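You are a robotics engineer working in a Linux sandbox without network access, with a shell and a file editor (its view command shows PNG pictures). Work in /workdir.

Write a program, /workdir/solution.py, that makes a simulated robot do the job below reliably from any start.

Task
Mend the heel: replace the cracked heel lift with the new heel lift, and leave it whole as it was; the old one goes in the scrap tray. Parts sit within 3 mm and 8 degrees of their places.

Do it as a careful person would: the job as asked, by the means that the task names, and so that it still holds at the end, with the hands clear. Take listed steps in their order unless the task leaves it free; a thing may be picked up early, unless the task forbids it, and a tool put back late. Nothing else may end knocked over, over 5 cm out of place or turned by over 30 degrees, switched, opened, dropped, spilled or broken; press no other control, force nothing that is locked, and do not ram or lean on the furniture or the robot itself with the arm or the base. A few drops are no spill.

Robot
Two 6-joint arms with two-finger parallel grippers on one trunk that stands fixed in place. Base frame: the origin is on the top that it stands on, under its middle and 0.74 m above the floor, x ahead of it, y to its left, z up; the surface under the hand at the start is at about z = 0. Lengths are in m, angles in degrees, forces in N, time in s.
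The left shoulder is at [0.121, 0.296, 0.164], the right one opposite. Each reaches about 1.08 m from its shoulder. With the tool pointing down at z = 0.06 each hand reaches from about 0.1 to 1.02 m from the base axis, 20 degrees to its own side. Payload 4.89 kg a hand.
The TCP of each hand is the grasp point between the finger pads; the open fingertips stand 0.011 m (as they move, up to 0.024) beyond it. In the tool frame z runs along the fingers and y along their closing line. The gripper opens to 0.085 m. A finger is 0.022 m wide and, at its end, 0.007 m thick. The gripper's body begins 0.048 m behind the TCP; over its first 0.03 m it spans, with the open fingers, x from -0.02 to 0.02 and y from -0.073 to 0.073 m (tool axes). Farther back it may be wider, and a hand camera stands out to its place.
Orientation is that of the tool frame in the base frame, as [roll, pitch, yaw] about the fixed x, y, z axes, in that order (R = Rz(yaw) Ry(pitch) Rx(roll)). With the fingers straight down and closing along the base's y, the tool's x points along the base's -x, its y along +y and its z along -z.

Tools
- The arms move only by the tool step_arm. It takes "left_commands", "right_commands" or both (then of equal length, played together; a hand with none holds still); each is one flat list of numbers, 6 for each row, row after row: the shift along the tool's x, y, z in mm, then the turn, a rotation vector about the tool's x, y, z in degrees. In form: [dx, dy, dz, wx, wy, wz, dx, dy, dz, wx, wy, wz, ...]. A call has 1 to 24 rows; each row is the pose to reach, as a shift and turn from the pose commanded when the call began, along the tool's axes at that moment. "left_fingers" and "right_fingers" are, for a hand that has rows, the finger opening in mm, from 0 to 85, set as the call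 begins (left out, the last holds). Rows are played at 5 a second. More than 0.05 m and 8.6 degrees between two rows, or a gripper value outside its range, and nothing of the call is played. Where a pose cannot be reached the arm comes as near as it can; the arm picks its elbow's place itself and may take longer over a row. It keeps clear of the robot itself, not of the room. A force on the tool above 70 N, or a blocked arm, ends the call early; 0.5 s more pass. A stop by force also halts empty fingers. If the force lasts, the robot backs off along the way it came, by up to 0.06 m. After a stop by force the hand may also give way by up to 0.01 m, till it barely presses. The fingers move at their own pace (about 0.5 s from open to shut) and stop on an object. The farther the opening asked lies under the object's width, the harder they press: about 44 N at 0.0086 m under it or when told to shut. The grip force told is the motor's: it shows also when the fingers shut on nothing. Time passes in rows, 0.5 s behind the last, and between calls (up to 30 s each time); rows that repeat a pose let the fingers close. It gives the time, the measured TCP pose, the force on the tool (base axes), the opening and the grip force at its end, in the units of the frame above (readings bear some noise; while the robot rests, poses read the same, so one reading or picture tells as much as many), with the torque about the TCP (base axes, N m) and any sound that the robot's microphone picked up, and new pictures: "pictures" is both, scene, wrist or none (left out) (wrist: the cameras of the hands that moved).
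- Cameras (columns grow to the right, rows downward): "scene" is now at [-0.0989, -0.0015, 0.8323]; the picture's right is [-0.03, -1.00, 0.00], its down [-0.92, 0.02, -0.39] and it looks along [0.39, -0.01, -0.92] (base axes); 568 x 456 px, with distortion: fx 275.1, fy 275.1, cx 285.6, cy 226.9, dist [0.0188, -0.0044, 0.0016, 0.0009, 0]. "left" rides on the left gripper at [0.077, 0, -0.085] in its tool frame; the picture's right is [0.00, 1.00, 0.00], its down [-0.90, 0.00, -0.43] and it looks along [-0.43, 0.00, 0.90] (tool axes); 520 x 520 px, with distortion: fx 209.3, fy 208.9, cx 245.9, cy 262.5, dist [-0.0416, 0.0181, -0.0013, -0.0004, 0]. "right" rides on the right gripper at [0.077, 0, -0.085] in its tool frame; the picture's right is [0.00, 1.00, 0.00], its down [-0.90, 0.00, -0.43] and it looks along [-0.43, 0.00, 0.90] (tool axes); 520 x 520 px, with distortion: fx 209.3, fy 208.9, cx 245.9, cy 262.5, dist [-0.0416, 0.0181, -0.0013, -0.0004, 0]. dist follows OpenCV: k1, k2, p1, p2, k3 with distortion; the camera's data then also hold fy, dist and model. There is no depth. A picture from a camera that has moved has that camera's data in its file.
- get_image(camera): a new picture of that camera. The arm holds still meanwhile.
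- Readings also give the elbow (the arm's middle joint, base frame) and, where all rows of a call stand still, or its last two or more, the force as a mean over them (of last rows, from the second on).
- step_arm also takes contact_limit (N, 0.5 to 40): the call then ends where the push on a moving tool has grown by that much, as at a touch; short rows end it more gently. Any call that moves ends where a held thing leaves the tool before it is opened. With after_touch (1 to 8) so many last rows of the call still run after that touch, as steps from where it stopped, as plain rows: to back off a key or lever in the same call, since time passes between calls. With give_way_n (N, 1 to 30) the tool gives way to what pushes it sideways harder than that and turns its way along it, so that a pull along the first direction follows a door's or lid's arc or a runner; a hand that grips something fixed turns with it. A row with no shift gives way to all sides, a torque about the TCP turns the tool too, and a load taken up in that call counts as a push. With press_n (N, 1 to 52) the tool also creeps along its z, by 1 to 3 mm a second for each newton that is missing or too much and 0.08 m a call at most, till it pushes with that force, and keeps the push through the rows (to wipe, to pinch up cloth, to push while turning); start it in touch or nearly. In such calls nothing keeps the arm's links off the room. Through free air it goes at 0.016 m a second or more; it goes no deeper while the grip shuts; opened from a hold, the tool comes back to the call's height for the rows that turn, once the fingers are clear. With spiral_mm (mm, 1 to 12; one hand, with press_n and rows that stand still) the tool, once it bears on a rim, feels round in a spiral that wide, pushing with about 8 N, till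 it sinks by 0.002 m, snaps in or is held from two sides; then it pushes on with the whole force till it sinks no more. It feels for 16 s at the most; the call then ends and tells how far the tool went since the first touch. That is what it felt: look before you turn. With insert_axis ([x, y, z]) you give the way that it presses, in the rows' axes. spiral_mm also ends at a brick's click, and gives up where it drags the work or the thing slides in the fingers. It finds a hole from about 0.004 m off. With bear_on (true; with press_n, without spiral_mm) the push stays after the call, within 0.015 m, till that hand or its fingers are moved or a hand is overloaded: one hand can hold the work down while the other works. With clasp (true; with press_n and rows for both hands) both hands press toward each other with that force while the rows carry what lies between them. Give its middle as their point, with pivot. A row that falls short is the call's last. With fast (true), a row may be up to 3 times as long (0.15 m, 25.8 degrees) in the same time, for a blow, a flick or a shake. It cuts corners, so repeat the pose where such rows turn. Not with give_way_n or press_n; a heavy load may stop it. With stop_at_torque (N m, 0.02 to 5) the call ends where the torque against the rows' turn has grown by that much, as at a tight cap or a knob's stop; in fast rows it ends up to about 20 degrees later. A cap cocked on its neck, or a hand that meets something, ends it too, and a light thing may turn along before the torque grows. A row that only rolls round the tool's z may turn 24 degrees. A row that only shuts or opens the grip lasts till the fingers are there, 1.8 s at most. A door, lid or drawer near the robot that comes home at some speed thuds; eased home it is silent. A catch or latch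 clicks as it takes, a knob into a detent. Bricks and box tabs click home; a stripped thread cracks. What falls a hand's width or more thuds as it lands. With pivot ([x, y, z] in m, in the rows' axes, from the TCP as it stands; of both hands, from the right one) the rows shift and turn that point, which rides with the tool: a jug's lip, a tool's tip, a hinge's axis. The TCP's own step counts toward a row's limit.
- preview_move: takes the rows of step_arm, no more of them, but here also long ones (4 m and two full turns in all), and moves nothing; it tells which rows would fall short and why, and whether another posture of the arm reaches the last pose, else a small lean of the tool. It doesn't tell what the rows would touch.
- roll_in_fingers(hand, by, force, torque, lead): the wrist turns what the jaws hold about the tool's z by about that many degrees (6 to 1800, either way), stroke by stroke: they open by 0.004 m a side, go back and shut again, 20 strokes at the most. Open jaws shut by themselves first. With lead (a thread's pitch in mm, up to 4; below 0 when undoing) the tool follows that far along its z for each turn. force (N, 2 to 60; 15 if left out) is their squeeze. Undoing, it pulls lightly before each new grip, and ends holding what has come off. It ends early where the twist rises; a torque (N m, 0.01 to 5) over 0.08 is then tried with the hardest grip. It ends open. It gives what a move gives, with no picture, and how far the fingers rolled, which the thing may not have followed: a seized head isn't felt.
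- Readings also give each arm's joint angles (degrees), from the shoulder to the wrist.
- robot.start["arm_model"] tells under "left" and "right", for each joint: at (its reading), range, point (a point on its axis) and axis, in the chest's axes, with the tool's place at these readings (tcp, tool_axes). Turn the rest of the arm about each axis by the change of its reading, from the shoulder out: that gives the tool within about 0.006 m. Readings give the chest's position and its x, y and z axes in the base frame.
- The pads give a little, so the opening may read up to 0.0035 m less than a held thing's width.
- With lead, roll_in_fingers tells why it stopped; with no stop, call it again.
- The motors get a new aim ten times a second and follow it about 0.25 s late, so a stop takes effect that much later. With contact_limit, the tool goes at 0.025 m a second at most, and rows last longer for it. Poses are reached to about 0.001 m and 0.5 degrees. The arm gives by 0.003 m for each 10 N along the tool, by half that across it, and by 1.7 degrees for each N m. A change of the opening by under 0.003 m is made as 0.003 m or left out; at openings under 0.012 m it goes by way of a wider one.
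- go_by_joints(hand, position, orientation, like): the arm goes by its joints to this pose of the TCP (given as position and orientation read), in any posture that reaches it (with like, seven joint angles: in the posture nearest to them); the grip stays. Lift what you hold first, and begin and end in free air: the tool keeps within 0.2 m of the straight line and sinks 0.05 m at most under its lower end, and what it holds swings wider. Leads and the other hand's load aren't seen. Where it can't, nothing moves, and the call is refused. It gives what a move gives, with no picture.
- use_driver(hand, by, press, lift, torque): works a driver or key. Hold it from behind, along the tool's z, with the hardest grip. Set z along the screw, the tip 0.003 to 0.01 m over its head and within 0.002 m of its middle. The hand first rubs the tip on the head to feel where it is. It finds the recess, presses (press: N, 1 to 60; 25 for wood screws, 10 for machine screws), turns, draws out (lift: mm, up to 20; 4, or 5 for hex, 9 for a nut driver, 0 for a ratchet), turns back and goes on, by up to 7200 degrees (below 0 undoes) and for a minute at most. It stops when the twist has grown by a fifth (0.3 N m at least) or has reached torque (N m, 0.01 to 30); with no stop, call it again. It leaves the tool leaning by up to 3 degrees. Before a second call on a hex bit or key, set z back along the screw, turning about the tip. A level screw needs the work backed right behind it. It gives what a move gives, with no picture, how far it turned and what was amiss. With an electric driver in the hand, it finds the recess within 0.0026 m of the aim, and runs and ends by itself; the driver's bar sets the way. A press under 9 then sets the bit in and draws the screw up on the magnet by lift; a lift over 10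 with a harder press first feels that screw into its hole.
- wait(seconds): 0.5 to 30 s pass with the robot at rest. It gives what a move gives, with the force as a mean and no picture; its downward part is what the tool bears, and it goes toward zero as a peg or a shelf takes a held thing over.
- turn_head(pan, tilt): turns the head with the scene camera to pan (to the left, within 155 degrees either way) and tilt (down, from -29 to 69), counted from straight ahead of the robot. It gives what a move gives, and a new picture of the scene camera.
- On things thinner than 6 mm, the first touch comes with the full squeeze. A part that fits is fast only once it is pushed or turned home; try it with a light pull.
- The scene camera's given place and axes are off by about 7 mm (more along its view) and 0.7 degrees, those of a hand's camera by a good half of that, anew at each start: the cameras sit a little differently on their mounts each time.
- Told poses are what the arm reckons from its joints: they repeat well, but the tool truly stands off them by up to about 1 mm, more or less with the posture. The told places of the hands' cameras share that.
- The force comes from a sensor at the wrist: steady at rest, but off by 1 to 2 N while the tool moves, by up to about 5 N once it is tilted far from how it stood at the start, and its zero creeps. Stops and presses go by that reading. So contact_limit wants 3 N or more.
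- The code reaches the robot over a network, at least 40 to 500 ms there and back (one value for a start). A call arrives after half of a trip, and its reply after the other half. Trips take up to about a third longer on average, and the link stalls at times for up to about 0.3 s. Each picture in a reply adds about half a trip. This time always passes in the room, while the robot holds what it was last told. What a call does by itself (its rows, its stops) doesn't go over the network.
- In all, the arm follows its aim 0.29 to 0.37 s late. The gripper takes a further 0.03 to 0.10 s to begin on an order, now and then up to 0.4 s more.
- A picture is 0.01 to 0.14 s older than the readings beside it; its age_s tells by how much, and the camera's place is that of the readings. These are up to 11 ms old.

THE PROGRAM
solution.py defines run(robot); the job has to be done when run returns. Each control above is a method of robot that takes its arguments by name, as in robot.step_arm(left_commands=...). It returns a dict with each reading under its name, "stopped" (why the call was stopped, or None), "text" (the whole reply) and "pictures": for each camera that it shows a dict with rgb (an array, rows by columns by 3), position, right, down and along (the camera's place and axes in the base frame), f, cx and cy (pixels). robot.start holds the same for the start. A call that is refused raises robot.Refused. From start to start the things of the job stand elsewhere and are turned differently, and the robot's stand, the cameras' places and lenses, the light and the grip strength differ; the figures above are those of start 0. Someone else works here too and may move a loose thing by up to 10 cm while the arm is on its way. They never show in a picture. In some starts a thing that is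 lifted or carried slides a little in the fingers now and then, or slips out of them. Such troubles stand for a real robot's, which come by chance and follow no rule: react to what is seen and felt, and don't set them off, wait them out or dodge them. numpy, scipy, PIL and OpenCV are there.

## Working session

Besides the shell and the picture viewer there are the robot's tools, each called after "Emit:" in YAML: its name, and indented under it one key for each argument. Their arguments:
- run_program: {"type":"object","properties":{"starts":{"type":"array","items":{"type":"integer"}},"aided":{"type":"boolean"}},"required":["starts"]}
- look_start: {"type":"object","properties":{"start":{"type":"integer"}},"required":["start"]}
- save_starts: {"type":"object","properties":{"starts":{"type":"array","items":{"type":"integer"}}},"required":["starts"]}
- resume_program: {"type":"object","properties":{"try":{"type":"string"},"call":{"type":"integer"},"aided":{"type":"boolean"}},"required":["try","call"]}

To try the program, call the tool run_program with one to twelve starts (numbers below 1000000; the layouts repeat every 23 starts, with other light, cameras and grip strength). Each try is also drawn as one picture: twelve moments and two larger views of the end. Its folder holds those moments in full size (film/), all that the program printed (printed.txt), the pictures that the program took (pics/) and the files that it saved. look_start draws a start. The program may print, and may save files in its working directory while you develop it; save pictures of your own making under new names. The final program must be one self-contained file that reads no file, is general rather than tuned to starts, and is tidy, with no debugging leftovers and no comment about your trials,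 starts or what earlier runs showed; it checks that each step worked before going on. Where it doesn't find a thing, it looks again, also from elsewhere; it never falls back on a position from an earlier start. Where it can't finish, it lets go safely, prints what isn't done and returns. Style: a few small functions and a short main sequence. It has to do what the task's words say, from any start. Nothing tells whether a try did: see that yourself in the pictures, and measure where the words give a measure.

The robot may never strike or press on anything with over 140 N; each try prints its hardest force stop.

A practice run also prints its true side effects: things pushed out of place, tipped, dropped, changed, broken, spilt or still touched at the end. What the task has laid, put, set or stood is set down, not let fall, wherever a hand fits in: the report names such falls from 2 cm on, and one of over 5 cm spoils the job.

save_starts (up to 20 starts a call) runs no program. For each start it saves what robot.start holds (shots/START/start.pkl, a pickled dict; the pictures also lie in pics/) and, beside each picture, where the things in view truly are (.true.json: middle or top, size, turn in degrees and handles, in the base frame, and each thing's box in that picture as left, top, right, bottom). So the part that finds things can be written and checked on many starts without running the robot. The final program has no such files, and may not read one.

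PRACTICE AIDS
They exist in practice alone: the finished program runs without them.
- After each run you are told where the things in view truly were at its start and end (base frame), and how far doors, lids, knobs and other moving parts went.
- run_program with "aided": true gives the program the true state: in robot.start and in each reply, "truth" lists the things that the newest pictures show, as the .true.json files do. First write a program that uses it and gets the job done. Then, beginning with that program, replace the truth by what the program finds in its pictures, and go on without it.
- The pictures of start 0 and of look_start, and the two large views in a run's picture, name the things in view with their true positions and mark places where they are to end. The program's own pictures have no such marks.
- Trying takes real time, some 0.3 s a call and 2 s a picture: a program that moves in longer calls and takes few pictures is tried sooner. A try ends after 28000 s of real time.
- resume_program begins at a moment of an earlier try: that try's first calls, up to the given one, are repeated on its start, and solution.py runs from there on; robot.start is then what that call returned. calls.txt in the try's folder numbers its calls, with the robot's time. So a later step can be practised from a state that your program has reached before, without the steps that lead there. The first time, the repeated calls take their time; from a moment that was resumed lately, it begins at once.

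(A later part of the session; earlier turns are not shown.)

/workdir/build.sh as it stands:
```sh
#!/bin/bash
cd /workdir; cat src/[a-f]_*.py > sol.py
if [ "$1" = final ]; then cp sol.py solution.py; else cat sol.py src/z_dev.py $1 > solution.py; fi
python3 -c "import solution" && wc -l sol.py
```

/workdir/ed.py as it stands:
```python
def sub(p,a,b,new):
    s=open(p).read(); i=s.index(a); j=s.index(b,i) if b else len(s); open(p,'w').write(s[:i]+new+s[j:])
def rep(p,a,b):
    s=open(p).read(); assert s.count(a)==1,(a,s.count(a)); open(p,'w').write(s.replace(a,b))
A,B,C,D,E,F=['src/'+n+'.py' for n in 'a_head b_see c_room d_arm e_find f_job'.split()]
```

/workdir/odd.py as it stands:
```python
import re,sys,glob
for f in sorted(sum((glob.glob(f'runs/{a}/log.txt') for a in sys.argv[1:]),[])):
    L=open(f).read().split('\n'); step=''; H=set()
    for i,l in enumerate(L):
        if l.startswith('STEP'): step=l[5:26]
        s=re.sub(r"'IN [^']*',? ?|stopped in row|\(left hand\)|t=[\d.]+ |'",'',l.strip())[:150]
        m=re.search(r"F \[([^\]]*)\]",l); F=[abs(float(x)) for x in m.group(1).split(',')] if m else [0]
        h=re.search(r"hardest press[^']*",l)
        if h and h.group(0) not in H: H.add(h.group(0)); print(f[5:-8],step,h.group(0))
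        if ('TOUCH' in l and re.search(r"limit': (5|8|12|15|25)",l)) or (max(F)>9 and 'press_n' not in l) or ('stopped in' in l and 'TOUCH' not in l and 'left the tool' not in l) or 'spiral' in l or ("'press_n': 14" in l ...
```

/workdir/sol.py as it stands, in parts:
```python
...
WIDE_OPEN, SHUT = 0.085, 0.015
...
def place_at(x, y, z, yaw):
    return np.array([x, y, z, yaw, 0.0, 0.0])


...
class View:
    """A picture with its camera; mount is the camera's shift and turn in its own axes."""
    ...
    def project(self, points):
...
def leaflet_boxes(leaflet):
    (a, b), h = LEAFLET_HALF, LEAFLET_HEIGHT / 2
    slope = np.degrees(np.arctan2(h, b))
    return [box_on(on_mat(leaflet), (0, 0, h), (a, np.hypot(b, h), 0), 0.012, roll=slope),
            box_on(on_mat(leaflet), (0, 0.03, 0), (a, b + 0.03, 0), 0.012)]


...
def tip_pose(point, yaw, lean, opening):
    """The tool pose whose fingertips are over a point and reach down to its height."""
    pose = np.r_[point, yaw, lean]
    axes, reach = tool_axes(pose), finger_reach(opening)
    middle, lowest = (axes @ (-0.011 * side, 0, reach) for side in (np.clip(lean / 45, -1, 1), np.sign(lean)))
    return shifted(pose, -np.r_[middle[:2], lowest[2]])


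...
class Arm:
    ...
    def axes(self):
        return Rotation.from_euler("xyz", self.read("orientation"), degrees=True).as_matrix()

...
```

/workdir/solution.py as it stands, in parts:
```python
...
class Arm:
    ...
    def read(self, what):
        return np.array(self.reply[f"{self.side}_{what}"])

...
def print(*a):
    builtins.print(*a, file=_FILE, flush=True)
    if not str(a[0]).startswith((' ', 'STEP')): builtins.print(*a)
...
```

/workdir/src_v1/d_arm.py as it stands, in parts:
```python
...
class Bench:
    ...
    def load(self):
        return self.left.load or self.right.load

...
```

```bash
cd /workdir && cat src/f_job.py; cat src/z_dev.py
```

```text
# ---------------------------------------------------------------- handling

SQUARE_GRIPS = [Grip(turn, lean) for lean in (0, 15, -15, 30, -30) for turn in (0, 180, 90, 270)]
PLAY = 0.016  # of the open fingers around a plate


def raised_to(places, z):
    return shifted(places, (z - places[..., 2:3]) * UP)


def approach_pose(bench, name, place, grip):
    """The pose in free air from which the hand goes straight to a plate's place."""
    if on_heel(place):
        return grip_poses(name, raised_to(place, bench.over_pins()[2] + 0.012), grip)
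    return shifted(backed_off(grip_poses(name, place, grip)), 0.004 * UP)


def grip_room(bench, name, places, grip, play=PLAY):
    return bench.room(WIDTH[name] + play, grip_poses(name, places, grip), but=name)


def choose_grip(bench, name, wanted):
    """One of the wanted grips if there is room for it, else another square one, else None."""
    place = bench.places[name]
    others, least = ([UPRIGHT], 0.002) if on_heel(place) else (SQUARE_GRIPS, 0.011)
    return next((grip for grip in wanted + others if grip_room(bench, name, place, grip) > least), None)


def touch_poses(bench, name):
    """A choice of roomy poses with the shut fingertips on top of a plate."""
    points = to_base(bench.places[name], level_grid((0, 0), (0.013, 0.013), 0.0, 0.013).reshape(-1, 3))
    leans = (-45, -30, -15, 0, 15, 30, 45, 60, 68)
    poses = np.array([tip_pose(point, yaw, lean, SHUT) for lean, yaw, point in product(leans, range(0, 360, 15), points)])
    gaps = bench.room(SHUT, poses, but=name)
    roomy = poses[gaps > min(gaps.max() - 0.008, 0.012)]
    return roomy[::len(roomy) // 60 + 1]


def openness(bench, name, places):
    """How well a plate could be got at in each place: the room for a grip and the room overhead."""
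    for_grip = np.max([grip_room(bench, name, places, grip) - 0.0002 * abs(grip.lean) for grip in SQUARE_GRIPS], axis=0)
    overhead = places[..., None, :4] * (1, 1, 0, 0) + (0, 0, 0.14, 0)
    headroom = np.min([gap_to_box(overhead, box) for box in bench.boxes(name)], axis=0)
    return np.clip(for_grip, 0, 0.025) + 0.5 * np.minimum(headroom, 0.09)


def plan_drag(bench, name):
    """A pose that touches a plate, and a clear shift along the mat that brings it more into the open."""
    poses = touch_poses(bench, name)
    ways = np.array([[place_at(length * np.cos(heading), length * np.sin(heading), 0, 0)
                      for heading in np.radians(range(0, 360, 15))] for length in np.arange(0, 0.17, 0.02)])
    places = bench.places[name] + ways
    for_hand = bench.room(SHUT, poses[:, None, None] + ways[..., :5], but=name)
    free = bench.open_mat(name, places)
    for_plate = free - np.minimum(WIDTH[name] / 2, free[0]) + 0.005
    gaps = np.minimum.accumulate(np.minimum(for_hand, for_plate), axis=1)
    merit = openness(bench, name, places) - 0.02 * np.linalg.norm(ways, axis=-1)
    gain = (merit - merit[0]) * np.clip(gaps - 0.001, 0, 0.012) * (1 - abs(poses[:, 4, None, None]) / 200)
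    if gain.max() <= 0:
        raise Setback(f"there is no room to get at the {name}")
    pose, length, heading = np.unravel_index(gain.argmax(), gain.shape)
    return poses[pose], ways[length, heading, :3]


def drag_out(bench, name):
    """Slide a plate into the open with the fingertips; it may be propped up, so its top is felt for."""
    arm = bench.arm
    pose, shift = plan_drag(bench, name)
    arm.stay(1, opening=SHUT)
    travel(bench, backed_off(pose))
    bench.lost.add(name)
    if not (arm.move(shifted(pose, 0.012 * UP), stride=0.003, contact_limit=5) or arm.feel(pose[2] - 0.006)):
        raise Setback(f"the {name} is not felt")
    arm.reach(shifted(arm.pose, -0.002 * UP))
    arm.reach(shifted(arm.pose, shift), stride=0.005, contact_limit=15)
    bench.places[name] = shifted(bench.places[name], shift)
    arm.haven = backed_off(shifted(pose, shift))
    arm.reach(arm.haven, stride=0.01)


def close_on(bench, load):
    arm, width = bench.arm, WIDTH[load.name]
    arm.stay(4, opening=width - 0.014)
    if abs(arm.opening - width) > 0.004:
        arm.stay(3, opening=width + PLAY)
        raise Setback(f"the fingers have not closed on the {load.name}")
    arm.load = load
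    bench.lost.discard(load.name)


def pick_up(bench, name, grip):
    """Draw a plate off the pins, or pick it up from the mat if it still lies where it was seen."""
    arm = bench.arm
    arm.stay(1, opening=WIDTH[name] + PLAY)
    travel(bench, approach_pose(bench, name, bench.places[name], grip))
    if not (on_heel(bench.places[name]) or plate_still_there(bench, name)):
        return
    place = bench.places[name]
    arm.haven = approach_pose(bench, name, place, grip)
    bench.lost.add(name)
    arm.reach(grip_poses(name, place, grip), stride=0.005, contact_limit=8)
    close_on(bench, Load(name, grip))
    arm.reach(arm.haven, stride=0.003 if on_heel(place) else 0.01)


def let_go(bench, place):
    """Open the fingers around a plate that has been set down at a place, and back away from it."""
    arm = bench.arm
    bench.places[arm.load.name], arm.load = place, None
    arm.stay(3, opening=arm.opening + 0.01)
    arm.reach(arm.haven, stride=0.012)


def lay_down(bench, place):
    """Lower the held plate until it is borne, and let go of it there."""
    arm = bench.arm
    pose = grip_poses(arm.load.name, place, arm.load.grip)
    touched = arm.move(shifted(pose, 0.01 * UP), stride=0.005, contact_limit=5) or arm.feel(pose[2] - 0.008)
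    if not touched or arm.pose[2] > pose[2] + 0.015:
        bench.bare[np.linalg.norm(table_grid(0.0) - place[:3], axis=-1) < 0.05] = 0
        raise Setback(f"the {arm.load.name} is not borne where it should be")
    let_go(bench, place)


def free_place(bench, next_grip):
    """An open place nearby where the held plate can be set down and taken again in the next grip."""
    (name, grip), hand = bench.arm.load, bench.arm.pose
    yaw = hand[3] - 180 - grip.turn
    for turns in ((0, 60, -60), range(30, 360, 30)):
        places = np.array([place_at(*spot, yaw + turn)
                           for spot, turn in product(table_grid(THICKNESS, 0.025).reshape(-1, 3), turns)])
        places = places[bench.open_mat(name, places) > 0.055]
        gaps = np.min([grip_room(bench, name, places, either) for either in {grip, next_grip}], axis=0)
        way = bench.arm.way_to(raised_to(grip_poses(name, places, grip), hand[2]))
        merit = 3 * np.minimum(bench.open_mat(name, places), 0.08) + 15 * np.minimum(gaps, 0.03) - way
        if np.any(gaps > 0.012):
            return best_of(zip(merit[gaps > 0.012], places[gaps > 0.012]))[1]
    raise Setback(f"there is no room to set the {name} down")


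def put_aside(bench, next_grip=UPRIGHT):
    name, grip = bench.arm.load
    place = free_place(bench, next_grip)
    travel(bench, approach_pose(bench, name, place, grip))
    lay_down(bench, place)


def take(bench, name, wanted):
    """Get a plate into one of the wanted grips, by way of the open mat if it lies awkwardly."""
    for _ in range(14):
        if bench.arm.load in [Load(name, grip) for grip in wanted]:
            return
        if bench.arm.load:
            put_aside(bench, wanted[0])
        locate(bench, name)
        grip = choose_grip(bench, name, wanted)
        if grip:
            pick_up(bench, name, grip)
        elif not on_heel(bench.places[name]):
            drag_out(bench, name)
    raise Setback(f"the {name} cannot be gripped as needed")


def standing_pose(name, place, grip, tilt):
    """The tool pose that holds a plate in a grip, tipped up on its flat edge over a place."""
    lying = grip_poses(name, place, grip)
    hold = (place[:3] - THICKNESS / 2 * UP - lying[:3]) @ tool_axes(lying)
    tipped = np.r_[place[:2], WIDTH[name] / 2, lying[3], lying[4] + tilt]
    return shifted(tipped, -tool_axes(tipped) @ hold)


def turn_over(bench, name):
    """Stand a plate on its flat edge, take it again from the other side, and lay it on its other face."""
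    arm, first, second = bench.arm, Grip(0, 50), Grip(180, -40)
    take(bench, name, [first])
    place = free_place(bench, Grip(first.turn, second.lean))
    standing = standing_pose(name, place, first, FLARE - 90)
    travel(bench, shifted(standing, 0.02 * UP))
    if not arm.feel(standing[2] - 0.01):
        raise Setback(f"the {name} is not borne on its edge")
    arm.load, bench.places[name] = None, place
    bench.lost.add(name)
    arm.stay(3, opening=WIDTH[name] + PLAY)
    arm.reach(standing_pose(name, place + place_at(0, 0, 0, 180), second, FLARE + 90))
    close_on(bench, Load(name, second))
    arm.reach(shifted(arm.pose, 0.03 * UP))
    put_aside(bench)


def take_right_way_up(bench, name):
    for _ in range(3):
        take(bench, name, [UPRIGHT])
        if not bench.overturned[name]:
            return
        turn_over(bench, name)
    raise Setback(f"the {name} stays upside down")


# ---------------------------------------------------------------- the steps of the job

def set_aside(bench, name):
    if bench.arm.load or on_heel(locate(bench, name)):
        take(bench, name, [UPRIGHT])
        put_aside(bench)


def tray_place(bench, grip):
    """The room there is, and the best place, for laying the cracked lift in the tray."""
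    tray = on_mat(bench.places[TRAY])
    places = np.array([place_at(*to_base(tray, (x, y, TRAY_FLOOR + THICKNESS)), tray[3] + turn)
                       for x, y, turn in product((0, 0.018, -0.018), (0, 0.01, -0.01), np.arange(0, 360, 22.5))])
    gaps = np.minimum(grip_room(bench, CRACKED, places, grip, play=0.01), 0.01)
    way = bench.arm.way_to(grip_poses(CRACKED, places, grip))
    best = np.argmax(gaps - 0.1 * np.linalg.norm((places - tray)[:, :2], axis=1) - 0.002 * way)
    return gaps[best], places[best]


def go_over_tray(bench):
    """Bring the held plate over the tray; gives the place where it is to lie."""
    locate(bench, TRAY)
    gap, place = tray_place(bench, bench.arm.load.grip)
    if gap < 0.001:
        raise Setback(f"there is no room over the {TRAY}")
    travel(bench, approach_pose(bench, CRACKED, place, bench.arm.load.grip))
    return place


def lay_in_tray(bench):
    bench.lost.add(TRAY)
    locate(bench, TRAY)
    room = {lean: tray_place(bench, Grip(0, lean))[0] for lean in (0, 20, -20, 35, -35)}
    leans = [lean for lean in room if room[lean] > max(room.values()) - 0.002]
    take(bench, CRACKED, [Grip(turn, lean) for lean in leans for turn in (0, 180)])
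    place = go_over_tray(bench)
    if not tray_still_there(bench):
        bench.lost.add(TRAY)
        place = go_over_tray(bench)
    lay_down(bench, place)


def scrap(bench):
    """Lay the cracked lift in the scrap tray, and see that it lies there."""
    if bench.arm.load or not bench.in_tray(locate(bench, CRACKED)):
        lay_in_tray(bench)
        plate_still_there(bench, CRACKED)
    if not bench.in_tray(locate(bench, CRACKED)):
        raise Setback(f"the {CRACKED} is not in the {TRAY}")


def carried(pose, place, target):
    """The tool pose that brings a plate, held upright at pose, from place to target."""
    turned = np.r_[pose[:3], pose[3] + wrap(target[3] - place[3]), pose[4] - (target[4] - place[4])]
    hold = (place[:3] - pose[:3]) @ tool_axes(pose)
    return np.r_[target[:3] - tool_axes(turned) @ hold, turned[3:]]


def line_up(bench, name):
    """Bring the held plate over the pins by sight; gives the tool pose for that."""
    arm, target = bench.arm, bench.over_pins()
    aim = grip_poses(name, target, UPRIGHT)
    travel(bench, approach_pose(bench, name, target, UPRIGHT))
    for _ in range(4):
        seen = sight_load(arm, shifted(target, arm.pose[:3] - aim[:3]))
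        if seen is None:
            break
        before, aim = aim, carried(arm.pose, seen, target)
        if np.linalg.norm(arm.pose[:3] - before[:3]) < 0.003 and apart(aim, before) < 0.001:
            return aim
        arm.reach(aim, stride=0.005, contact_limit=8)
    put_aside(bench)
    raise Setback(f"the {name} does not sit well in the fingers")


def fit_on(bench, name):
    """Thread a plate on the pins, down to the one below."""
    arm = bench.arm
    take_right_way_up(bench, name)
    above = line_up(bench, name)
    seated = above[2] + bench.seat(name)[2] - bench.over_pins()[2]
    on_points = seated + PIN_LENGTH - LEVEL[name] * THICKNESS
    for nudge in range(3):
        arm.move(raised_to(above if nudge == 0 else arm.pose, seated - 0.005), stride=0.002, contact_limit=6)
        if arm.pose[2] > seated + 0.002:
            arm.press([14], **(dict(spiral_mm=4) if nudge == 1 and arm.pose[2] > on_points - 0.004 else {}))
        if arm.pose[2] < seated + 0.003:
            let_go(bench, bench.seat(name))
            return
    arm.reach(arm.haven, stride=0.003)
    put_aside(bench)
    raise Setback(f"the {name} does not go down on the pins")


def fasten_tip(bench):
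    """Fit the rubber tip, press it until it snaps on, and check that the heel is as high as it was."""
    arm, height = bench.arm, bench.places[SHOE][2]
    fit_on(bench, TIP)
    bench.lost.add(TIP)
    if touch_top(bench) > height + 0.0035:
        raise Setback(f"the {TIP} has missed the pins")
    snapped = arm.press([14, 22, 30, 38, 45, 52])
    if abs(touch_top(bench) - height) > (0.0015 if snapped else 0.0008):
        raise Setback("the heel is not as high as it was")
    bench.lost.discard(TIP)


def withdraw(bench):
    """Set down what the hand still holds, and raise it clear of the work."""
    if bench.arm.load:
        put_aside(bench)
    travel(bench, raised_to(viewpoints(bench, TABLE_SPOTS[1])[0], 0.4))
    bench.arm.stay(opening=WIDE_OPEN)


def recover(bench):
    """Note a plate that has left the fingers, and bring the hand back to free air."""
    arm = bench.arm
    if arm.has_lost_load():
        name, arm.load = arm.load.name, None
        below = place_at(*arm.pose[:2], THICKNESS, 0)
        bench.places[name] = bench.seat(name) if apart(below, bench.places[SHOE]) < 0.025 else below
        bench.lost.add(name)
    if arm.haven is not None and arm.way_to(arm.haven) > 0.005:
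        arm.move(arm.haven, stride=0.005, contact_limit=25)


def attempt(bench, what, step):
    for _ in range(7):
        try:
            recover(bench)
            step(bench)
            return True
        except (Setback, bench.robot.Refused) as setback:
            print(f"{what}: {setback}")
    return False


def run(robot):
    bench = Bench(robot)
    steps = [("find the things", survey), ("measure the heel", gauge_heel)]
    steps += [(f"set the {name} aside", partial(set_aside, name=name)) for name in (TIP, NARROW, MEDIUM)]
    steps += [(f"lay the {CRACKED} in the {TRAY}", scrap)]
    steps += [(f"fit the {name}", partial(fit_on, name=name)) for name in (NEW, MEDIUM, NARROW)]
    steps += [(f"fasten the {TIP}", fasten_tip)]
    while steps and attempt(bench, *steps[0]):
        steps.pop(0)
    attempt(bench, "clear the hand", withdraw)
    print("Not done: " + "; ".join(what for what, _ in steps) if steps else "The heel is mended.")


# ======== development logging
import pickle, time as _time
np.set_printoptions(suppress=True, linewidth=200, precision=4)
_LOG = []
import builtins
_FILE = open('log.txt', 'w') if __name__ != 'solution' else None
def print(*a):
    builtins.print(*a, file=_FILE, flush=True)
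    if not str(a[0]).startswith((' ', 'STEP')): builtins.print(*a)
def _f(v):
    if isinstance(v, np.ndarray) and v.ndim == 1 and len(v) in (5, 6): return '[' + ' '.join('%.1f' % x for x in np.r_[v[:3] * 1000, v[3:]]) + ']'
    if isinstance(v, Grip): return f'G({v.turn},{v.lean})'
    if isinstance(v, (tuple, list)): return '(' + ', '.join(_f(x) for x in v[:6]) + ')'
    if isinstance(v, (float, np.floating)): return '%.4g' % v
    if v is None or isinstance(v, (str, bool, int, np.bool_)): return str(v)
    return '.'
_N = [0]
_play = Arm.play
def _play2(self, rows, opening=None, **o):
    _N[0] += 1
    try: return _play(self, rows, opening, **o)
    finally:
        r = self.reply
        extra = [l for l in r['text'].split('\n') if not l.startswith(('left_', 'right_', 't:', 'chest', 'head', 'left joints', 'right joints', 'stops so'))]
        extra = [l.replace('the force on the tool changed by as much as was asked; the commanded pose now lies on the row\'s line, as far along as the tool got', 'TOUCH') for l in extra]
        if self.load:
            for t in r.get('truth') or []:
                if t['name'] == self.load.name: extra.insert(0, 'IN %s y%.0f t%s' % (np.round(1000 * (np.array(t['centre']) - self.pose[:3]) @ self.axes, 0), wrap(t['yaw'] + 180 - self.pose[3]), t['tilt']))
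        print(f'   #{_N[0]} {self.side[0]} t={r["t"]}', _f(self.pose), 'F', r[self.side + '_force'], 'o', r[self.side + '_opening'], o or '', extra or '')
Arm.play = _play2
def _look(self):
    _N[0] += 1
    r = self.robot.get_image(camera=self.side)
    T = {t['name']: t for t in r.get('truth') or []}
    _LOG.append(dict(pic=r['pictures'][self.side], mount=self.mount.copy(), pose=self.pose, truth=T, n=_N[0], side=self.side, opening=self.opening, load=self.load and self.load.name))
    print(f'   #{_N[0]} LOOK {len(_LOG) - 1}', {k[:3]: (*[round(1000 * x) for x in t['centre']], t['yaw'], t['tilt']) for k, t in T.items() if k in WIDTH or k == TRAY} or '')
    return View(r['pictures'][self.side], self.mount)
Arm.look = _look
def _wrap(name):
    if name not in globals(): return
    fn = globals()[name]
    def g(*a, **k):
        t = _time.process_time(); out = fn(*a, **k); t = _time.process_time() - t
        print('  ', name, ' '.join(s for s in map(_f, list(a) + list(k.values())) if s != '.' and name != 'calibrate'), '->', _f(out), '(%.1fs)' % t if t > 1 else '')
        return out
    globals()[name] = g
for _n in 'match_leaflet match_tray sight_tip touch_top sight_lying sight_on_pins sight_load choose_grip free_place line_up calibrate plan_drag plate_still_there go_over_tray'.split(): _wrap(_n)
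_attempt = attempt
def attempt(bench, what, step):
    print('STEP', what); return _attempt(bench, what, step)
_run = run
def run(robot):
    try: _run(robot)
    finally: pickle.dump(_LOG, open('log.pkl', 'wb'))
```

```bash
cd /workdir && ./build.sh && grep -c "practice\|drop" solution.py; tail -5 solution.py
```

```text
1242 sol.py
0
    print('STEP', what); return _attempt(bench, what, step)
_run = run
def run(robot):
    try: _run(robot)
    finally: pickle.dump(_LOG, open('log.pkl', 'wb'))
```

Emit:
run_program:
  starts: [44,45,47,48,49,50,51,52,53,54,55,56]
  aided: false

```text
start 44: the program ran to its end; ended at 338 s after 162 calls; force stops 0; side effects: none; picture: runs/020_start44/film.png
truly, at the start (base frame, m): new heel lift middle [0.34, -0.18, 0.005], turned -66.0 degrees; medium heel lift middle [0.28, 0.16, 0.15], turned -90.0 degrees; narrow heel lift middle [0.28, 0.16, 0.16], turned -90.0 degrees; rubber heel tip middle [0.28, 0.16, 0.17], turned -90.0 degrees; cracked heel lift middle [0.28, 0.16, 0.14], turned -90.0 degrees; heel scrap top [0.501, -0.114, 0.004], turned -52.0 degrees; leaflet middle [0.541, 0.213, 0.133], turned -100.0 degrees
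truly, at the end (base frame, m): new heel lift middle [0.28, 0.16, 0.14], turned -90.0 degrees; medium heel lift middle [0.28, 0.159, 0.15], turned -90.0 degrees; narrow heel lift middle [0.28, 0.159, 0.16], turned -90.0 degrees; rubber heel tip middle [0.28, 0.16, 0.17], turned -90.0 degrees; cracked heel lift middle [0.501, -0.112, 0.009], turned 85.0 degrees; heel scrap top [0.501, -0.114, 0.004], turned -52.0 degrees; leaflet middle [0.541, 0.213, 0.133], turned -100.0 degrees
The heel is mended.

start 45: the program ran to its end; ended at 357 s after 190 calls; force stops 0; side effects: none; picture: runs/020_start45/film.png
truly, at the start (base frame, m): new heel lift middle [0.176, -0.021, 0.005], turned 12.0 degrees; medium heel lift middle [0.33, 0.11, 0.15], turned -90.0 degrees; narrow heel lift middle [0.33, 0.11, 0.16], turned -90.0 degrees; rubber heel tip middle [0.33, 0.11, 0.17], turned -90.0 degrees; cracked heel lift middle [0.33, 0.11, 0.14], turned -90.0 degrees; heel scrap top [0.416, -0.186, 0.004], turned -93.0 degrees; leaflet middle [0.546, 0.238, 0.133], turned -107.0 degrees; scrap tray middle [0.416, -0.186, 0.013], turned -93.0 degrees
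truly, at the end (base frame, m): new heel lift middle [0.33, 0.109, 0.14], turned -91.0 degrees; medium heel lift middle [0.33, 0.109, 0.15], turned -90.0 degrees; narrow heel lift middle [0.33, 0.11, 0.16], turned -90.0 degrees; rubber heel tip middle [0.33, 0.11, 0.17], turned -90.0 degrees; cracked heel lift middle [0.413, -0.188, 0.009], turned 40.0 degrees; heel scrap top [0.416, -0.186, 0.004], turned -93.0 degrees; leaflet middle [0.546, 0.238, 0.133], turned -107.0 degrees
lay the cracked heel lift in the scrap tray: the cracked heel lift has left the fingers
The heel is mended.

start 47: the program ran to its end; ended at 396 s after 197 calls; force stops 0; side effects: none; picture: runs/020_start47/film.png
truly, at the start (base frame, m): new heel lift middle [0.184, -0.018, 0.005], turned 118.0 degrees; medium heel lift middle [0.18, 0.21, 0.15], turned -90.0 degrees; narrow heel lift middle [0.18, 0.21, 0.16], turned -90.0 degrees; rubber heel tip middle [0.18, 0.21, 0.17], turned -90.0 degrees; cracked heel lift middle [0.18, 0.21, 0.14], turned -90.0 degrees; heel scrap top [0.244, -0.146, 0.004], turned 91.0 degrees; leaflet middle [0.506, 0.204, 0.133], turned -97.0 degrees
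truly, at the end (base frame, m): new heel lift middle [0.18, 0.21, 0.14], turned -90.0 degrees; medium heel lift middle [0.18, 0.21, 0.15], turned -90.0 degrees; narrow heel lift middle [0.18, 0.209, 0.16], turned -90.0 degrees; rubber heel tip middle [0.18, 0.21, 0.17], turned -90.0 degrees; cracked heel lift middle [0.243, -0.149, 0.009], turned -135.0 degrees; heel scrap top [0.244, -0.146, 0.004], turned 91.0 degrees; leaflet middle [0.506, 0.204, 0.133], turned -97.0 degrees
The heel is mended.

start 48: the program ran to its end; ended at 325 s after 184 calls; force stops 0; side effects: none; picture: runs/020_start48/film.png
truly, at the start (base frame, m): new heel lift middle [0.25, -0.068, 0.005], turned 70.0 degrees; medium heel lift middle [0.23, 0.21, 0.15], turned -90.0 degrees; narrow heel lift middle [0.23, 0.21, 0.16], turned -90.0 degrees; rubber heel tip middle [0.23, 0.21, 0.17], turned -90.0 degrees; cracked heel lift middle [0.23, 0.21, 0.14], turned -90.0 degrees; heel scrap top [0.225, -0.212, 0.004], turned 55.0 degrees; leaflet middle [0.442, 0.263, 0.133], turned -104.0 degrees
truly, at the end (base frame, m): new heel lift middle [0.23, 0.209, 0.14], turned -91.0 degrees; medium heel lift middle [0.23, 0.21, 0.15], turned -90.0 degrees; narrow heel lift middle [0.23, 0.21, 0.16], turned -90.0 degrees; rubber heel tip middle [0.23, 0.21, 0.17], turned -90.0 degrees; cracked heel lift middle [0.223, -0.213, 0.009], turned -80.0 degrees; heel scrap top [0.225, -0.212, 0.004], turned 55.0 degrees; leaflet middle [0.442, 0.263, 0.133], turned -104.0 degrees
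fit the medium heel lift: the medium heel lift has left the fingers
The heel is mended.

start 49: the program ran to its end; ended at 361 s after 177 calls; force stops 0; side effects: none; picture: runs/020_start49/film.png
truly, at the start (base frame, m): new heel lift middle [0.177, -0.336, 0.005], turned -5.0 degrees; medium heel lift middle [0.23, 0.11, 0.15], turned -90.0 degrees; narrow heel lift middle [0.23, 0.11, 0.16], turned -90.0 degrees; rubber heel tip middle [0.23, 0.11, 0.17], turned -90.0 degrees; cracked heel lift middle [0.23, 0.11, 0.14], turned -90.0 degrees; heel scrap top [0.331, -0.078, 0.004], turned -70.0 degrees; leaflet middle [0.557, 0.107, 0.133], turned -84.0 degrees; scrap tray middle [0.331, -0.078, 0.013], turned -70.0 degrees
truly, at the end (base frame, m): new heel lift middle [0.23, 0.11, 0.14], turned -90.0 degrees; medium heel lift middle [0.23, 0.11, 0.15], turned -90.0 degrees; narrow heel lift middle [0.23, 0.11, 0.16], turned -90.0 degrees; rubber heel tip middle [0.23, 0.11, 0.17], turned -90.0 degrees; cracked heel lift middle [0.33, -0.08, 0.009], turned -138.0 degrees; heel scrap top [0.331, -0.078, 0.004], turned -70.0 degrees; leaflet middle [0.557, 0.107, 0.133], turned -84.0 degrees; scrap tray middle [0.331, -0.078, 0.013], turned -70.0 degrees
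The heel is mended.

start 50: the program ran to its end; ended at 369 s after 176 calls; force stops 0; side effects: none; picture: runs/020_start50/film.png
truly, at the start (base frame, m): new heel lift middle [0.191, -0.023, 0.005], turned -105.0 degrees; medium heel lift middle [0.23, 0.21, 0.15], turned -90.0 degrees; narrow heel lift middle [0.23, 0.21, 0.16], turned -90.0 degrees; rubber heel tip middle [0.23, 0.21, 0.17], turned -90.0 degrees; cracked heel lift middle [0.23, 0.21, 0.14], turned -90.0 degrees; heel scrap top [0.206, -0.188, 0.004], turned -95.0 degrees; leaflet middle [0.574, 0.31, 0.133], turned -86.0 degrees; rolled belt middle [0.63, 0.67, 0.017], turned 53.0 degrees; polish tin lid middle [0.63, -0.28, 0.019], turned -90.0 degrees; polish tin middle [0.63, -0.28, 0.011], turned -90.0 degrees
truly, at the end (base frame, m): new heel lift middle [0.23, 0.21, 0.14], turned -90.0 degrees; medium heel lift middle [0.23, 0.21, 0.15], turned -90.0 degrees; narrow heel lift middle [0.23, 0.209, 0.16], turned -90.0 degrees; rubber heel tip middle [0.23, 0.21, 0.17], turned -90.0 degrees; cracked heel lift middle [0.203, -0.188, 0.009], turned -139.0 degrees; heel scrap top [0.206, -0.189, 0.004], turned -95.0 degrees; leaflet middle [0.574, 0.31, 0.133], turned -86.0 degrees
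The heel is mended.

start 51: the program ran to its end; ended at 323 s after 174 calls; force stops 0; side effects: none; picture: runs/020_start51/film.png
truly, at the start (base frame, m): new heel lift middle [0.154, -0.035, 0.005], turned -69.0 degrees; medium heel lift middle [0.28, 0.21, 0.15], turned -90.0 degrees; narrow heel lift middle [0.28, 0.21, 0.16], turned -90.0 degrees; rubber heel tip middle [0.28, 0.21, 0.17], turned -90.0 degrees; cracked heel lift middle [0.28, 0.21, 0.14], turned -90.0 degrees; heel scrap top [0.339, -0.164, 0.004], turned -57.0 degrees; leaflet middle [0.49, 0.204, 0.133], turned -111.0 degrees
truly, at the end (base frame, m): new heel lift middle [0.28, 0.21, 0.14], turned -91.0 degrees; medium heel lift middle [0.28, 0.21, 0.15], turned -91.0 degrees; narrow heel lift middle [0.28, 0.21, 0.16], turned -90.0 degrees; rubber heel tip middle [0.28, 0.21, 0.17], turned -90.0 degrees; cracked heel lift middle [0.342, -0.164, 0.009], turned 80.0 degrees; heel scrap top [0.339, -0.164, 0.004], turned -57.0 degrees; leaflet middle [0.49, 0.204, 0.133], turned -111.0 degrees
The heel is mended.

start 52: the program ran to its end; ended at 339 s after 181 calls; force stops 0; side effects: none; picture: runs/020_start52/film.png
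truly, at the start (base frame, m): new heel lift middle [0.112, 0.002, 0.005], turned 82.0 degrees; medium heel lift middle [0.18, 0.21, 0.15], turned -90.0 degrees; narrow heel lift middle [0.18, 0.21, 0.16], turned -90.0 degrees; rubber heel tip middle [0.18, 0.21, 0.17], turned -90.0 degrees; cracked heel lift middle [0.18, 0.21, 0.14], turned -90.0 degrees; heel scrap top [0.24, -0.198, 0.004], turned -101.0 degrees; leaflet middle [0.518, 0.299, 0.133], turned -92.0 degrees
truly, at the end (base frame, m): new heel lift middle [0.18, 0.209, 0.14], turned -90.0 degrees; medium heel lift middle [0.18, 0.209, 0.15], turned -90.0 degrees; narrow heel lift middle [0.18, 0.21, 0.16], turned -89.0 degrees; rubber heel tip middle [0.18, 0.21, 0.17], turned -90.0 degrees; cracked heel lift middle [0.24, -0.196, 0.009], turned -145.0 degrees; heel scrap top [0.24, -0.198, 0.004], turned -101.0 degrees; leaflet middle [0.518, 0.299, 0.133], turned -92.0 degrees
The heel is mended.

start 53: the program ran to its end; ended at 291 s after 163 calls; force stops 0; side effects: none; picture: runs/020_start53/film.png
truly, at the start (base frame, m): new heel lift middle [0.161, -0.228, 0.005], turned -162.0 degrees; medium heel lift middle [0.23, 0.16, 0.15], turned -90.0 degrees; narrow heel lift middle [0.23, 0.16, 0.16], turned -90.0 degrees; rubber heel tip middle [0.23, 0.16, 0.17], turned -90.0 degrees; cracked heel lift middle [0.23, 0.16, 0.14], turned -90.0 degrees; heel scrap top [0.268, -0.1, 0.004], turned -75.0 degrees; leaflet middle [0.554, 0.126, 0.133], turned -105.0 degrees; polish tin lid middle [0.63, -0.33, 0.019], turned -90.0 degrees
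truly, at the end (base frame, m): new heel lift middle [0.231, 0.159, 0.14], turned -90.0 degrees; medium heel lift middle [0.23, 0.16, 0.15], turned -90.0 degrees; narrow heel lift middle [0.23, 0.16, 0.16], turned -90.0 degrees; rubber heel tip middle [0.23, 0.16, 0.17], turned -90.0 degrees; cracked heel lift middle [0.271, -0.117, 0.009], turned 60.0 degrees; heel scrap top [0.268, -0.1, 0.004], turned -75.0 degrees; leaflet middle [0.554, 0.126, 0.133], turned -105.0 degrees; scrap tray middle [0.268, -0.1, 0.013], turned -75.0 degrees
The heel is mended.

start 54: the program ran to its end; ended at 375 s after 179 calls; force stops 0; side effects: none; picture: runs/020_start54/film.png
truly, at the start (base frame, m): new heel lift middle [0.137, -0.049, 0.005], turned -130.0 degrees; medium heel lift middle [0.28, 0.16, 0.15], turned -90.0 degrees; narrow heel lift middle [0.28, 0.16, 0.16], turned -90.0 degrees; rubber heel tip middle [0.28, 0.16, 0.17], turned -90.0 degrees; cracked heel lift middle [0.28, 0.16, 0.14], turned -90.0 degrees; heel scrap top [0.333, -0.097, 0.004], turned -87.0 degrees; leaflet middle [0.593, 0.07, 0.133], turned -105.0 degrees; scrap tray middle [0.333, -0.097, 0.013], turned -87.0 degrees
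truly, at the end (base frame, m): new heel lift middle [0.28, 0.16, 0.14], turned -90.0 degrees; medium heel lift middle [0.28, 0.16, 0.15], turned -90.0 degrees; narrow heel lift middle [0.28, 0.16, 0.16], turned -90.0 degrees; rubber heel tip middle [0.28, 0.16, 0.17], turned -90.0 degrees; cracked heel lift middle [0.335, -0.096, 0.009], turned -175.0 degrees; heel scrap top [0.333, -0.097, 0.004], turned -87.0 degrees; leaflet middle [0.593, 0.07, 0.133], turned -105.0 degrees
The heel is mended.

start 55: the program ran to its end; ended at 390 s after 178 calls; force stops 0; side effects: none; picture: runs/020_start55/film.png
truly, at the start (base frame, m): new heel lift middle [0.112, -0.073, 0.005], turned 145.0 degrees; medium heel lift middle [0.28, 0.16, 0.15], turned -90.0 degrees; narrow heel lift middle [0.28, 0.16, 0.16], turned -90.0 degrees; rubber heel tip middle [0.28, 0.16, 0.17], turned -90.0 degrees; cracked heel lift middle [0.28, 0.16, 0.14], turned -90.0 degrees; heel scrap top [0.293, -0.16, 0.004], turned 116.0 degrees; leaflet middle [0.55, 0.243, 0.133], turned -69.0 degrees; scrap tray middle [0.293, -0.16, 0.013], turned 116.0 degrees
truly, at the end (base frame, m): new heel lift middle [0.28, 0.16, 0.14], turned -90.0 degrees; medium heel lift middle [0.28, 0.159, 0.15], turned -91.0 degrees; narrow heel lift middle [0.28, 0.16, 0.16], turned -90.0 degrees; rubber heel tip middle [0.28, 0.16, 0.17], turned -90.0 degrees; cracked heel lift middle [0.291, -0.159, 0.009], turned -110.0 degrees; heel scrap top [0.293, -0.16, 0.004], turned 116.0 degrees; leaflet middle [0.55, 0.243, 0.133], turned -69.0 degrees
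The heel is mended.

start 56: the program ran to its end; ended at 340 s after 185 calls; force stops 0; side effects: none; picture: runs/020_start56/film.png
truly, at the start (base frame, m): new heel lift middle [0.166, -0.029, 0.005], turned 39.0 degrees; medium heel lift middle [0.23, 0.16, 0.15], turned -90.0 degrees; narrow heel lift middle [0.23, 0.16, 0.16], turned -90.0 degrees; rubber heel tip middle [0.23, 0.16, 0.17], turned -90.0 degrees; cracked heel lift middle [0.23, 0.16, 0.14], turned -90.0 degrees; heel scrap top [0.323, -0.214, 0.004], turned -166.0 degrees; leaflet middle [0.554, 0.278, 0.133], turned -82.0 degrees; rolled belt middle [0.63, 0.62, 0.017], turned 53.0 degrees; polish tin lid middle [0.63, -0.33, 0.019], turned -90.0 degrees
truly, at the end (base frame, m): new heel lift middle [0.23, 0.16, 0.14], turned -91.0 degrees; medium heel lift middle [0.23, 0.16, 0.15], turned -90.0 degrees; narrow heel lift middle [0.23, 0.159, 0.16], turned -90.0 degrees; rubber heel tip middle [0.23, 0.16, 0.17], turned -90.0 degrees; cracked heel lift middle [0.323, -0.214, 0.009], turned -97.0 degrees; heel scrap top [0.323, -0.214, 0.004], turned -166.0 degrees; leaflet middle [0.554, 0.278, 0.133], turned -82.0 degrees
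The heel is mended.
```

View /workdir/runs/020_start48/film.png

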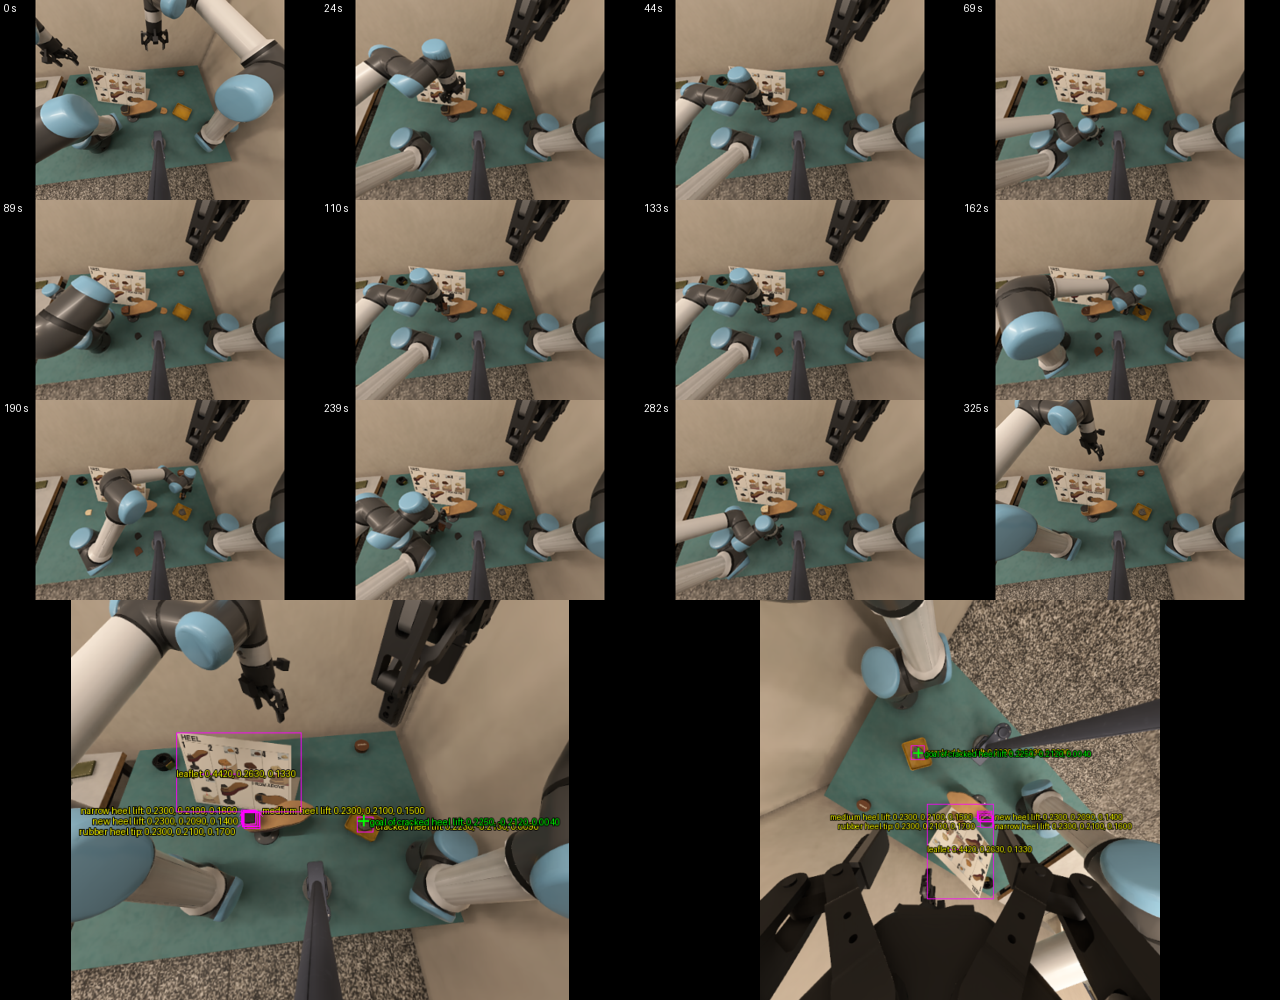

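```bash
cd /workdir && python3 odd.py '020*' | head -40; cat ar.sh; ls runs/020_start48; for s in 45 48; do echo == $s; grep -n -B6 -A8 "has left the fingers" runs/020_start$s/log.txt | cut -c1-260; done
```

```text
#!/bin/bash
# ar.sh run pattern before after [keep]
f=runs/$1/log.txt; n=$(grep -n -m1 -- "$2" $f | cut -d: -f1)
tail -n +$((n-$3)) $f | head -$(($3+$4)) | python3 -c "
import sys,re
for l in sys.stdin:
    if 'LOOK' in l: l=l.split('{')[0]+' '.join(re.findall(r\"'(?:${5:-new})': \([^)]*\)\",l))
    for a,b in ((\"'hardest press of base, trunk or arm so far: \",'H'),('the commanded pose is now the measured one',''),(' heel lift',''),('contact_limit','cl'),('stopped in row',''),(' (left hand)',''),(' 0.0 0.0]',']'),(\"'\",'')): l=l.replace(a,b)
    print(l.strip()[:${6:-200}])"
calls.txt
film
film.png
log.pkl
log.txt
pics
printed.txt
solution.py
== 45
108-   #75 l t=143.8 [330.6 106.9 156.7 89.7 -0.2] F [0.2, 0.1, 0.0] o 0.0716 {'contact_limit': 8} 
109-   #76 l t=145.6 [330.4 106.7 156.9 89.7 -0.2] F [0.4, 0.3, 0.3] o 0.0547  
110-   #77 l t=150.6 [330.9 106.8 217.2 89.7 0.2] F [0.5, -0.2, -0.7] o 0.0547  
111-   #78 l t=152.8 [189.2 49.9 239.7 53.7 -0.1] F [0.2, 0.1, -0.6] o 0.0547  
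112-   #79 l t=154.7 [190.7 -99.7 240.0 53.7 0.0] F [0.5, 0.4, -0.7] o 0.0547  
113-   #80 l t=156.0 [266.0 -163.1 240.3 53.7 0.2] F [0.4, -0.3, -0.2] o 0.0417  ['heard: thud', 'stopped in row 4 (left hand): the held thing left the tool; the commanded pose is now the measured one']
114:lay the cracked heel lift in the scrap tray: the cracked heel lift has left the fingers
115-   #81 l t=157.0 [266.0 -163.2 240.4 53.7 -0.1] F [0.2, 0.2, 0.1] o 0.0417  
116-   #82 LOOK 14 
117-   sight_lying cracked heel lift -> (0.9795, [246.2 -109.0 10.0 50.9 0.0 0.0]) 
118-   #83 l t=160.0 [334.4 -200.1 239.1 8.7 0.2] F [-0.5, -0.6, 0.0] o 0.0417  
119-   #84 LOOK 15 
120-   match_tray  -> (0.8465, [414.0 -188.0 25.0 85.0 0.0 0.0]) 
121-   choose_grip cracked heel lift (G(0,0), G(180,0), G(0,20), G(180,20), G(0,-20), G(180,-20)) -> G(180,-20) 
122-   #85 l t=161.9 [334.4 -200.0 239.3 8.9 0.2] F [-0.2, -0.3, 0.0] o 0.0716  
== 48
175-   sight_lying medium heel lift False -> (1.056, [-25.6 149.2 10.0 -149.3 0.0 0.0]) 
176-   sight_lying medium heel lift True -> (0.8208, [-26.3 148.1 10.0 -154.1 0.0 0.0]) 
177-   plate_still_there medium heel lift -> True 
178-   #121 l t=221.7 [-28.0 147.6 22.9 30.5 -0.2] F [0.3, -0.2, -0.2] o 0.0684 {'contact_limit': 8} 
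179-   #122 l t=223.3 [-28.0 147.6 23.2 30.5 -0.1] F [0.2, 0.2, -0.5] o 0.0517  
180-   #123 l t=225.0 [-28.0 147.8 66.8 30.5 -0.1] F [0.3, 0.0, -0.4] o 0.0384  ['stopped in row 5 (left hand): the held thing left the tool; the commanded pose is now the measured one']
181:fit the medium heel lift: the medium heel lift has left the fingers
182-   #124 l t=226.8 [-28.5 147.7 239.7 30.5 -0.1] F [-0.2, 0.1, -1.1] o 0.0384  
183-   #125 LOOK 22 
184-   sight_lying medium heel lift -> (1.035, [-24.8 149.8 10.0 -150.9 0.0 0.0]) 
185-   choose_grip medium heel lift (G(0,0)) -> G(0,0) 
186-   #126 l t=228.3 [-28.5 147.5 239.6 30.5 -0.2] F [-0.1, 0.2, -1.0] o 0.0684  
187-   #127 l t=230.0 [-28.1 148.5 67.2 29.2 0.0] F [0.8, 0.0, -0.5] o 0.0684  
188-   #128 LOOK 23 
189-   sight_lying medium heel lift False -> (1.051, [-25.4 149.6 10.0 -149.9 0.0 0.0]) 
```

```bash
cd /workdir && ./build.sh final && awk 'length>120 {print FILENAME":"FNR": "length}' src/[a-f]*.py; python3 -m pyflakes solution.py 2>&1 | head; python3 - <<'E'
import ast,re
s=open('solution.py').read(); t=ast.parse(s)
names=[]
for n in ast.walk(t):
    if isinstance(n,(ast.FunctionDef,ast.ClassDef)): names.append(n.name)
for n in t.body:
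    if isinstance(n,ast.Assign):
        for x in ast.walk(n.targets[0]):
            if isinstance(x,ast.Name): names.append(x.id)
    if isinstance(n,(ast.Import,ast.ImportFrom)):
        names+= [a.asname or a.name for a in n.names]
print('unused', [n for n in names if len(re.findall(r'\b'+n+r'\b',s))<2])
L=sorted([(n.end_lineno-n.lineno+1,n.name) for n in ast.walk(t) if isinstance(n,ast.FunctionDef)],reverse=True); print(len(L),L[:10])
print(re.findall(r'.*(?:truth|open\(|pickle|sleep|start \d|trial|debug).*',s))
E
grep -n "#" solution.py; grep -n "print" solution.py
```

```text
1242 sol.py
src/f_job.py:33: 122
python3.13: No module named pyflakes
unused ['run']
137 [(30, 'arm_balls'), (23, 'calibrate'), (21, 'gauge_heel'), (17, 'plan_path'), (17, 'fit_on'), (16, 'turn_over'), (16, 'plan_drag'), (15, 'shortest_route'), (15, 'plate_still_there'), (15, 'locate')]
[]
35:# Bounds of log(red / green), log(blue / green) and log(green), counted from the mat where it is well lit.
84:# ---------------------------------------------------------------- seeing
306:    spread = np.array([0.004, 0.004, 0.008, 0.4, 0.4, 0.4, 0.01])  # of the mount and of the tip's size
329:# ---------------------------------------------------------------- keeping clear
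332:TRAVEL = np.array([1, 1, 1, 0.002, 0.004])  # how far the hand sweeps for each unit of a pose
524:# ---------------------------------------------------------------- moving
526:Grip = namedtuple("Grip", "turn lean")  # at turn 0 the hand's camera is over the plate's flat end
529:GIVE = 0.00042  # of the arm along the tool, for each newton
563:        self.haven = None  # the pose in free air from which the hand has gone close to things
661:        self.places = {}  # the shoe's place is that of the tip on a whole heel
662:        self.lost = set()  # things that have to be looked for before they are handled
723:# ---------------------------------------------------------------- finding
727:SURE, PLAUSIBLE, FAINT = 0.78, 0.62, 0.4  # scores of a sighting
729:# Where the rubber tip is to be in the tool frame, and the tool's turn, to see it from many sides.
896:# ---------------------------------------------------------------- handling
899:PLAY = 0.016  # of the open fingers around a plate
1094:# ---------------------------------------------------------------- the steps of the job
1228:            print(f"{what}: {setback}")
1242:    print("Not done: " + "; ".join(what for what, _ in steps) if steps else "The heel is mended.")
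```

```bash
cd /workdir && python3 - <<'E'
import pickle, numpy as np, cv2, glob
import sol
# rectified close view of the leaflet from the best hand picture of a run
best=None
for run,(x,y,yaw) in {'020_start48':(0.442,0.263,-104),'020_start51':(0.49,0.204,-111),'020_start47':(0.506,0.204,-97)}.items():
    L=pickle.load(open(f'runs/{run}/log.pkl','rb'))
    box=sol.leaflet_boxes(sol.place_at(x,y,0,yaw))[0]
    u,v=np.meshgrid(np.linspace(-1.05,1.05,1100),np.linspace(1.05,-1.05,780))
    P=box.middle+ (np.stack([u*box.half[0],v*box.half[1],0*u],-1))@box.axes.T
    for i,e in enumerate(L):
        V=sol.View(e['pic'],e['mount']); px=V.project(P).astype(np.float32)
        inside=((px[...,0]>0)&(px[...,0]<520)&(px[...,1]>0)&(px[...,1]<330)).mean()
        c=px[[0,0,-1,-1],[0,-1,-1,0]]; a=cv2.contourArea(c)
        sc=a*(inside>0.93)
        if best is None or sc>best[0]: best=(sc,run,i,cv2.remap(np.asarray(e['pic']['rgb'],np.uint8),px,None,cv2.INTER_CUBIC))
print(best[:3]); cv2.imwrite('leaf_check.png',best[3][...,::-1])
E
```

```text
(np.float64(0.0), '020_start48', 0)
```

```bash
cd /workdir && python3 - <<'E'
from ed import *
rep(F,'''    leans = (-45, -30, -15, 0, 15, 30, 45, 60, 68)
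    poses = np.array([tip_pose(point, yaw, lean, SHUT) for lean, yaw, point in product(leans, range(0, 360, 15), points)])
''','''    leans, yaws = (-45, -30, -15, 0, 15, 30, 45, 60, 68), range(0, 360, 15)
    poses = np.array([tip_pose(point, yaw, lean, SHUT) for lean, yaw, point in product(leans, yaws, points)])
''')
E
./build.sh final && awk 'length>120' solution.py | wc -l
python3 - <<'E'
import pickle, numpy as np, cv2, glob
import sol
best=None
for run,(x,y,yaw) in {'020_start48':(0.442,0.263,-104),'020_start51':(0.49,0.204,-111),'020_start47':(0.506,0.204,-97),'020_start44':(0.541,0.213,-100)}.items():
    L=pickle.load(open(f'runs/{run}/log.pkl','rb'))
    box=sol.leaflet_boxes(sol.place_at(x,y,0,yaw))[0]
    u,v=np.meshgrid(np.linspace(-1.05,1.05,1100),np.linspace(1.05,-1.05,780))
    P=box.middle+ (np.stack([u*box.half[0],v*box.half[1],0*u],-1))@box.axes.T
    for i,e in enumerate(L):
        V=sol.View(e['pic'],e['mount']); px=V.project(P[::10,::10]).astype(np.float32)
        inside=((px[...,0]>0)&(px[...,0]<520)&(px[...,1]>0)&(px[...,1]<380)).mean()
        c=px[[0,0,-1,-1],[0,-1,-1,0]]; a=cv2.contourArea(c)
        sc=a*inside**8
        if best is None or sc>best[0]: best=(sc,run,i,cv2.remap(np.asarray(e['pic']['rgb'],np.uint8),V.project(P).astype(np.float32),None,cv2.INTER_CUBIC))
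print(best[:3]); cv2.imwrite('leaf_check2.png',best[3][...,::-1])
E
```

```text
1242 sol.py
0
(np.float64(43100.1347674836), '020_start48', 1)
```

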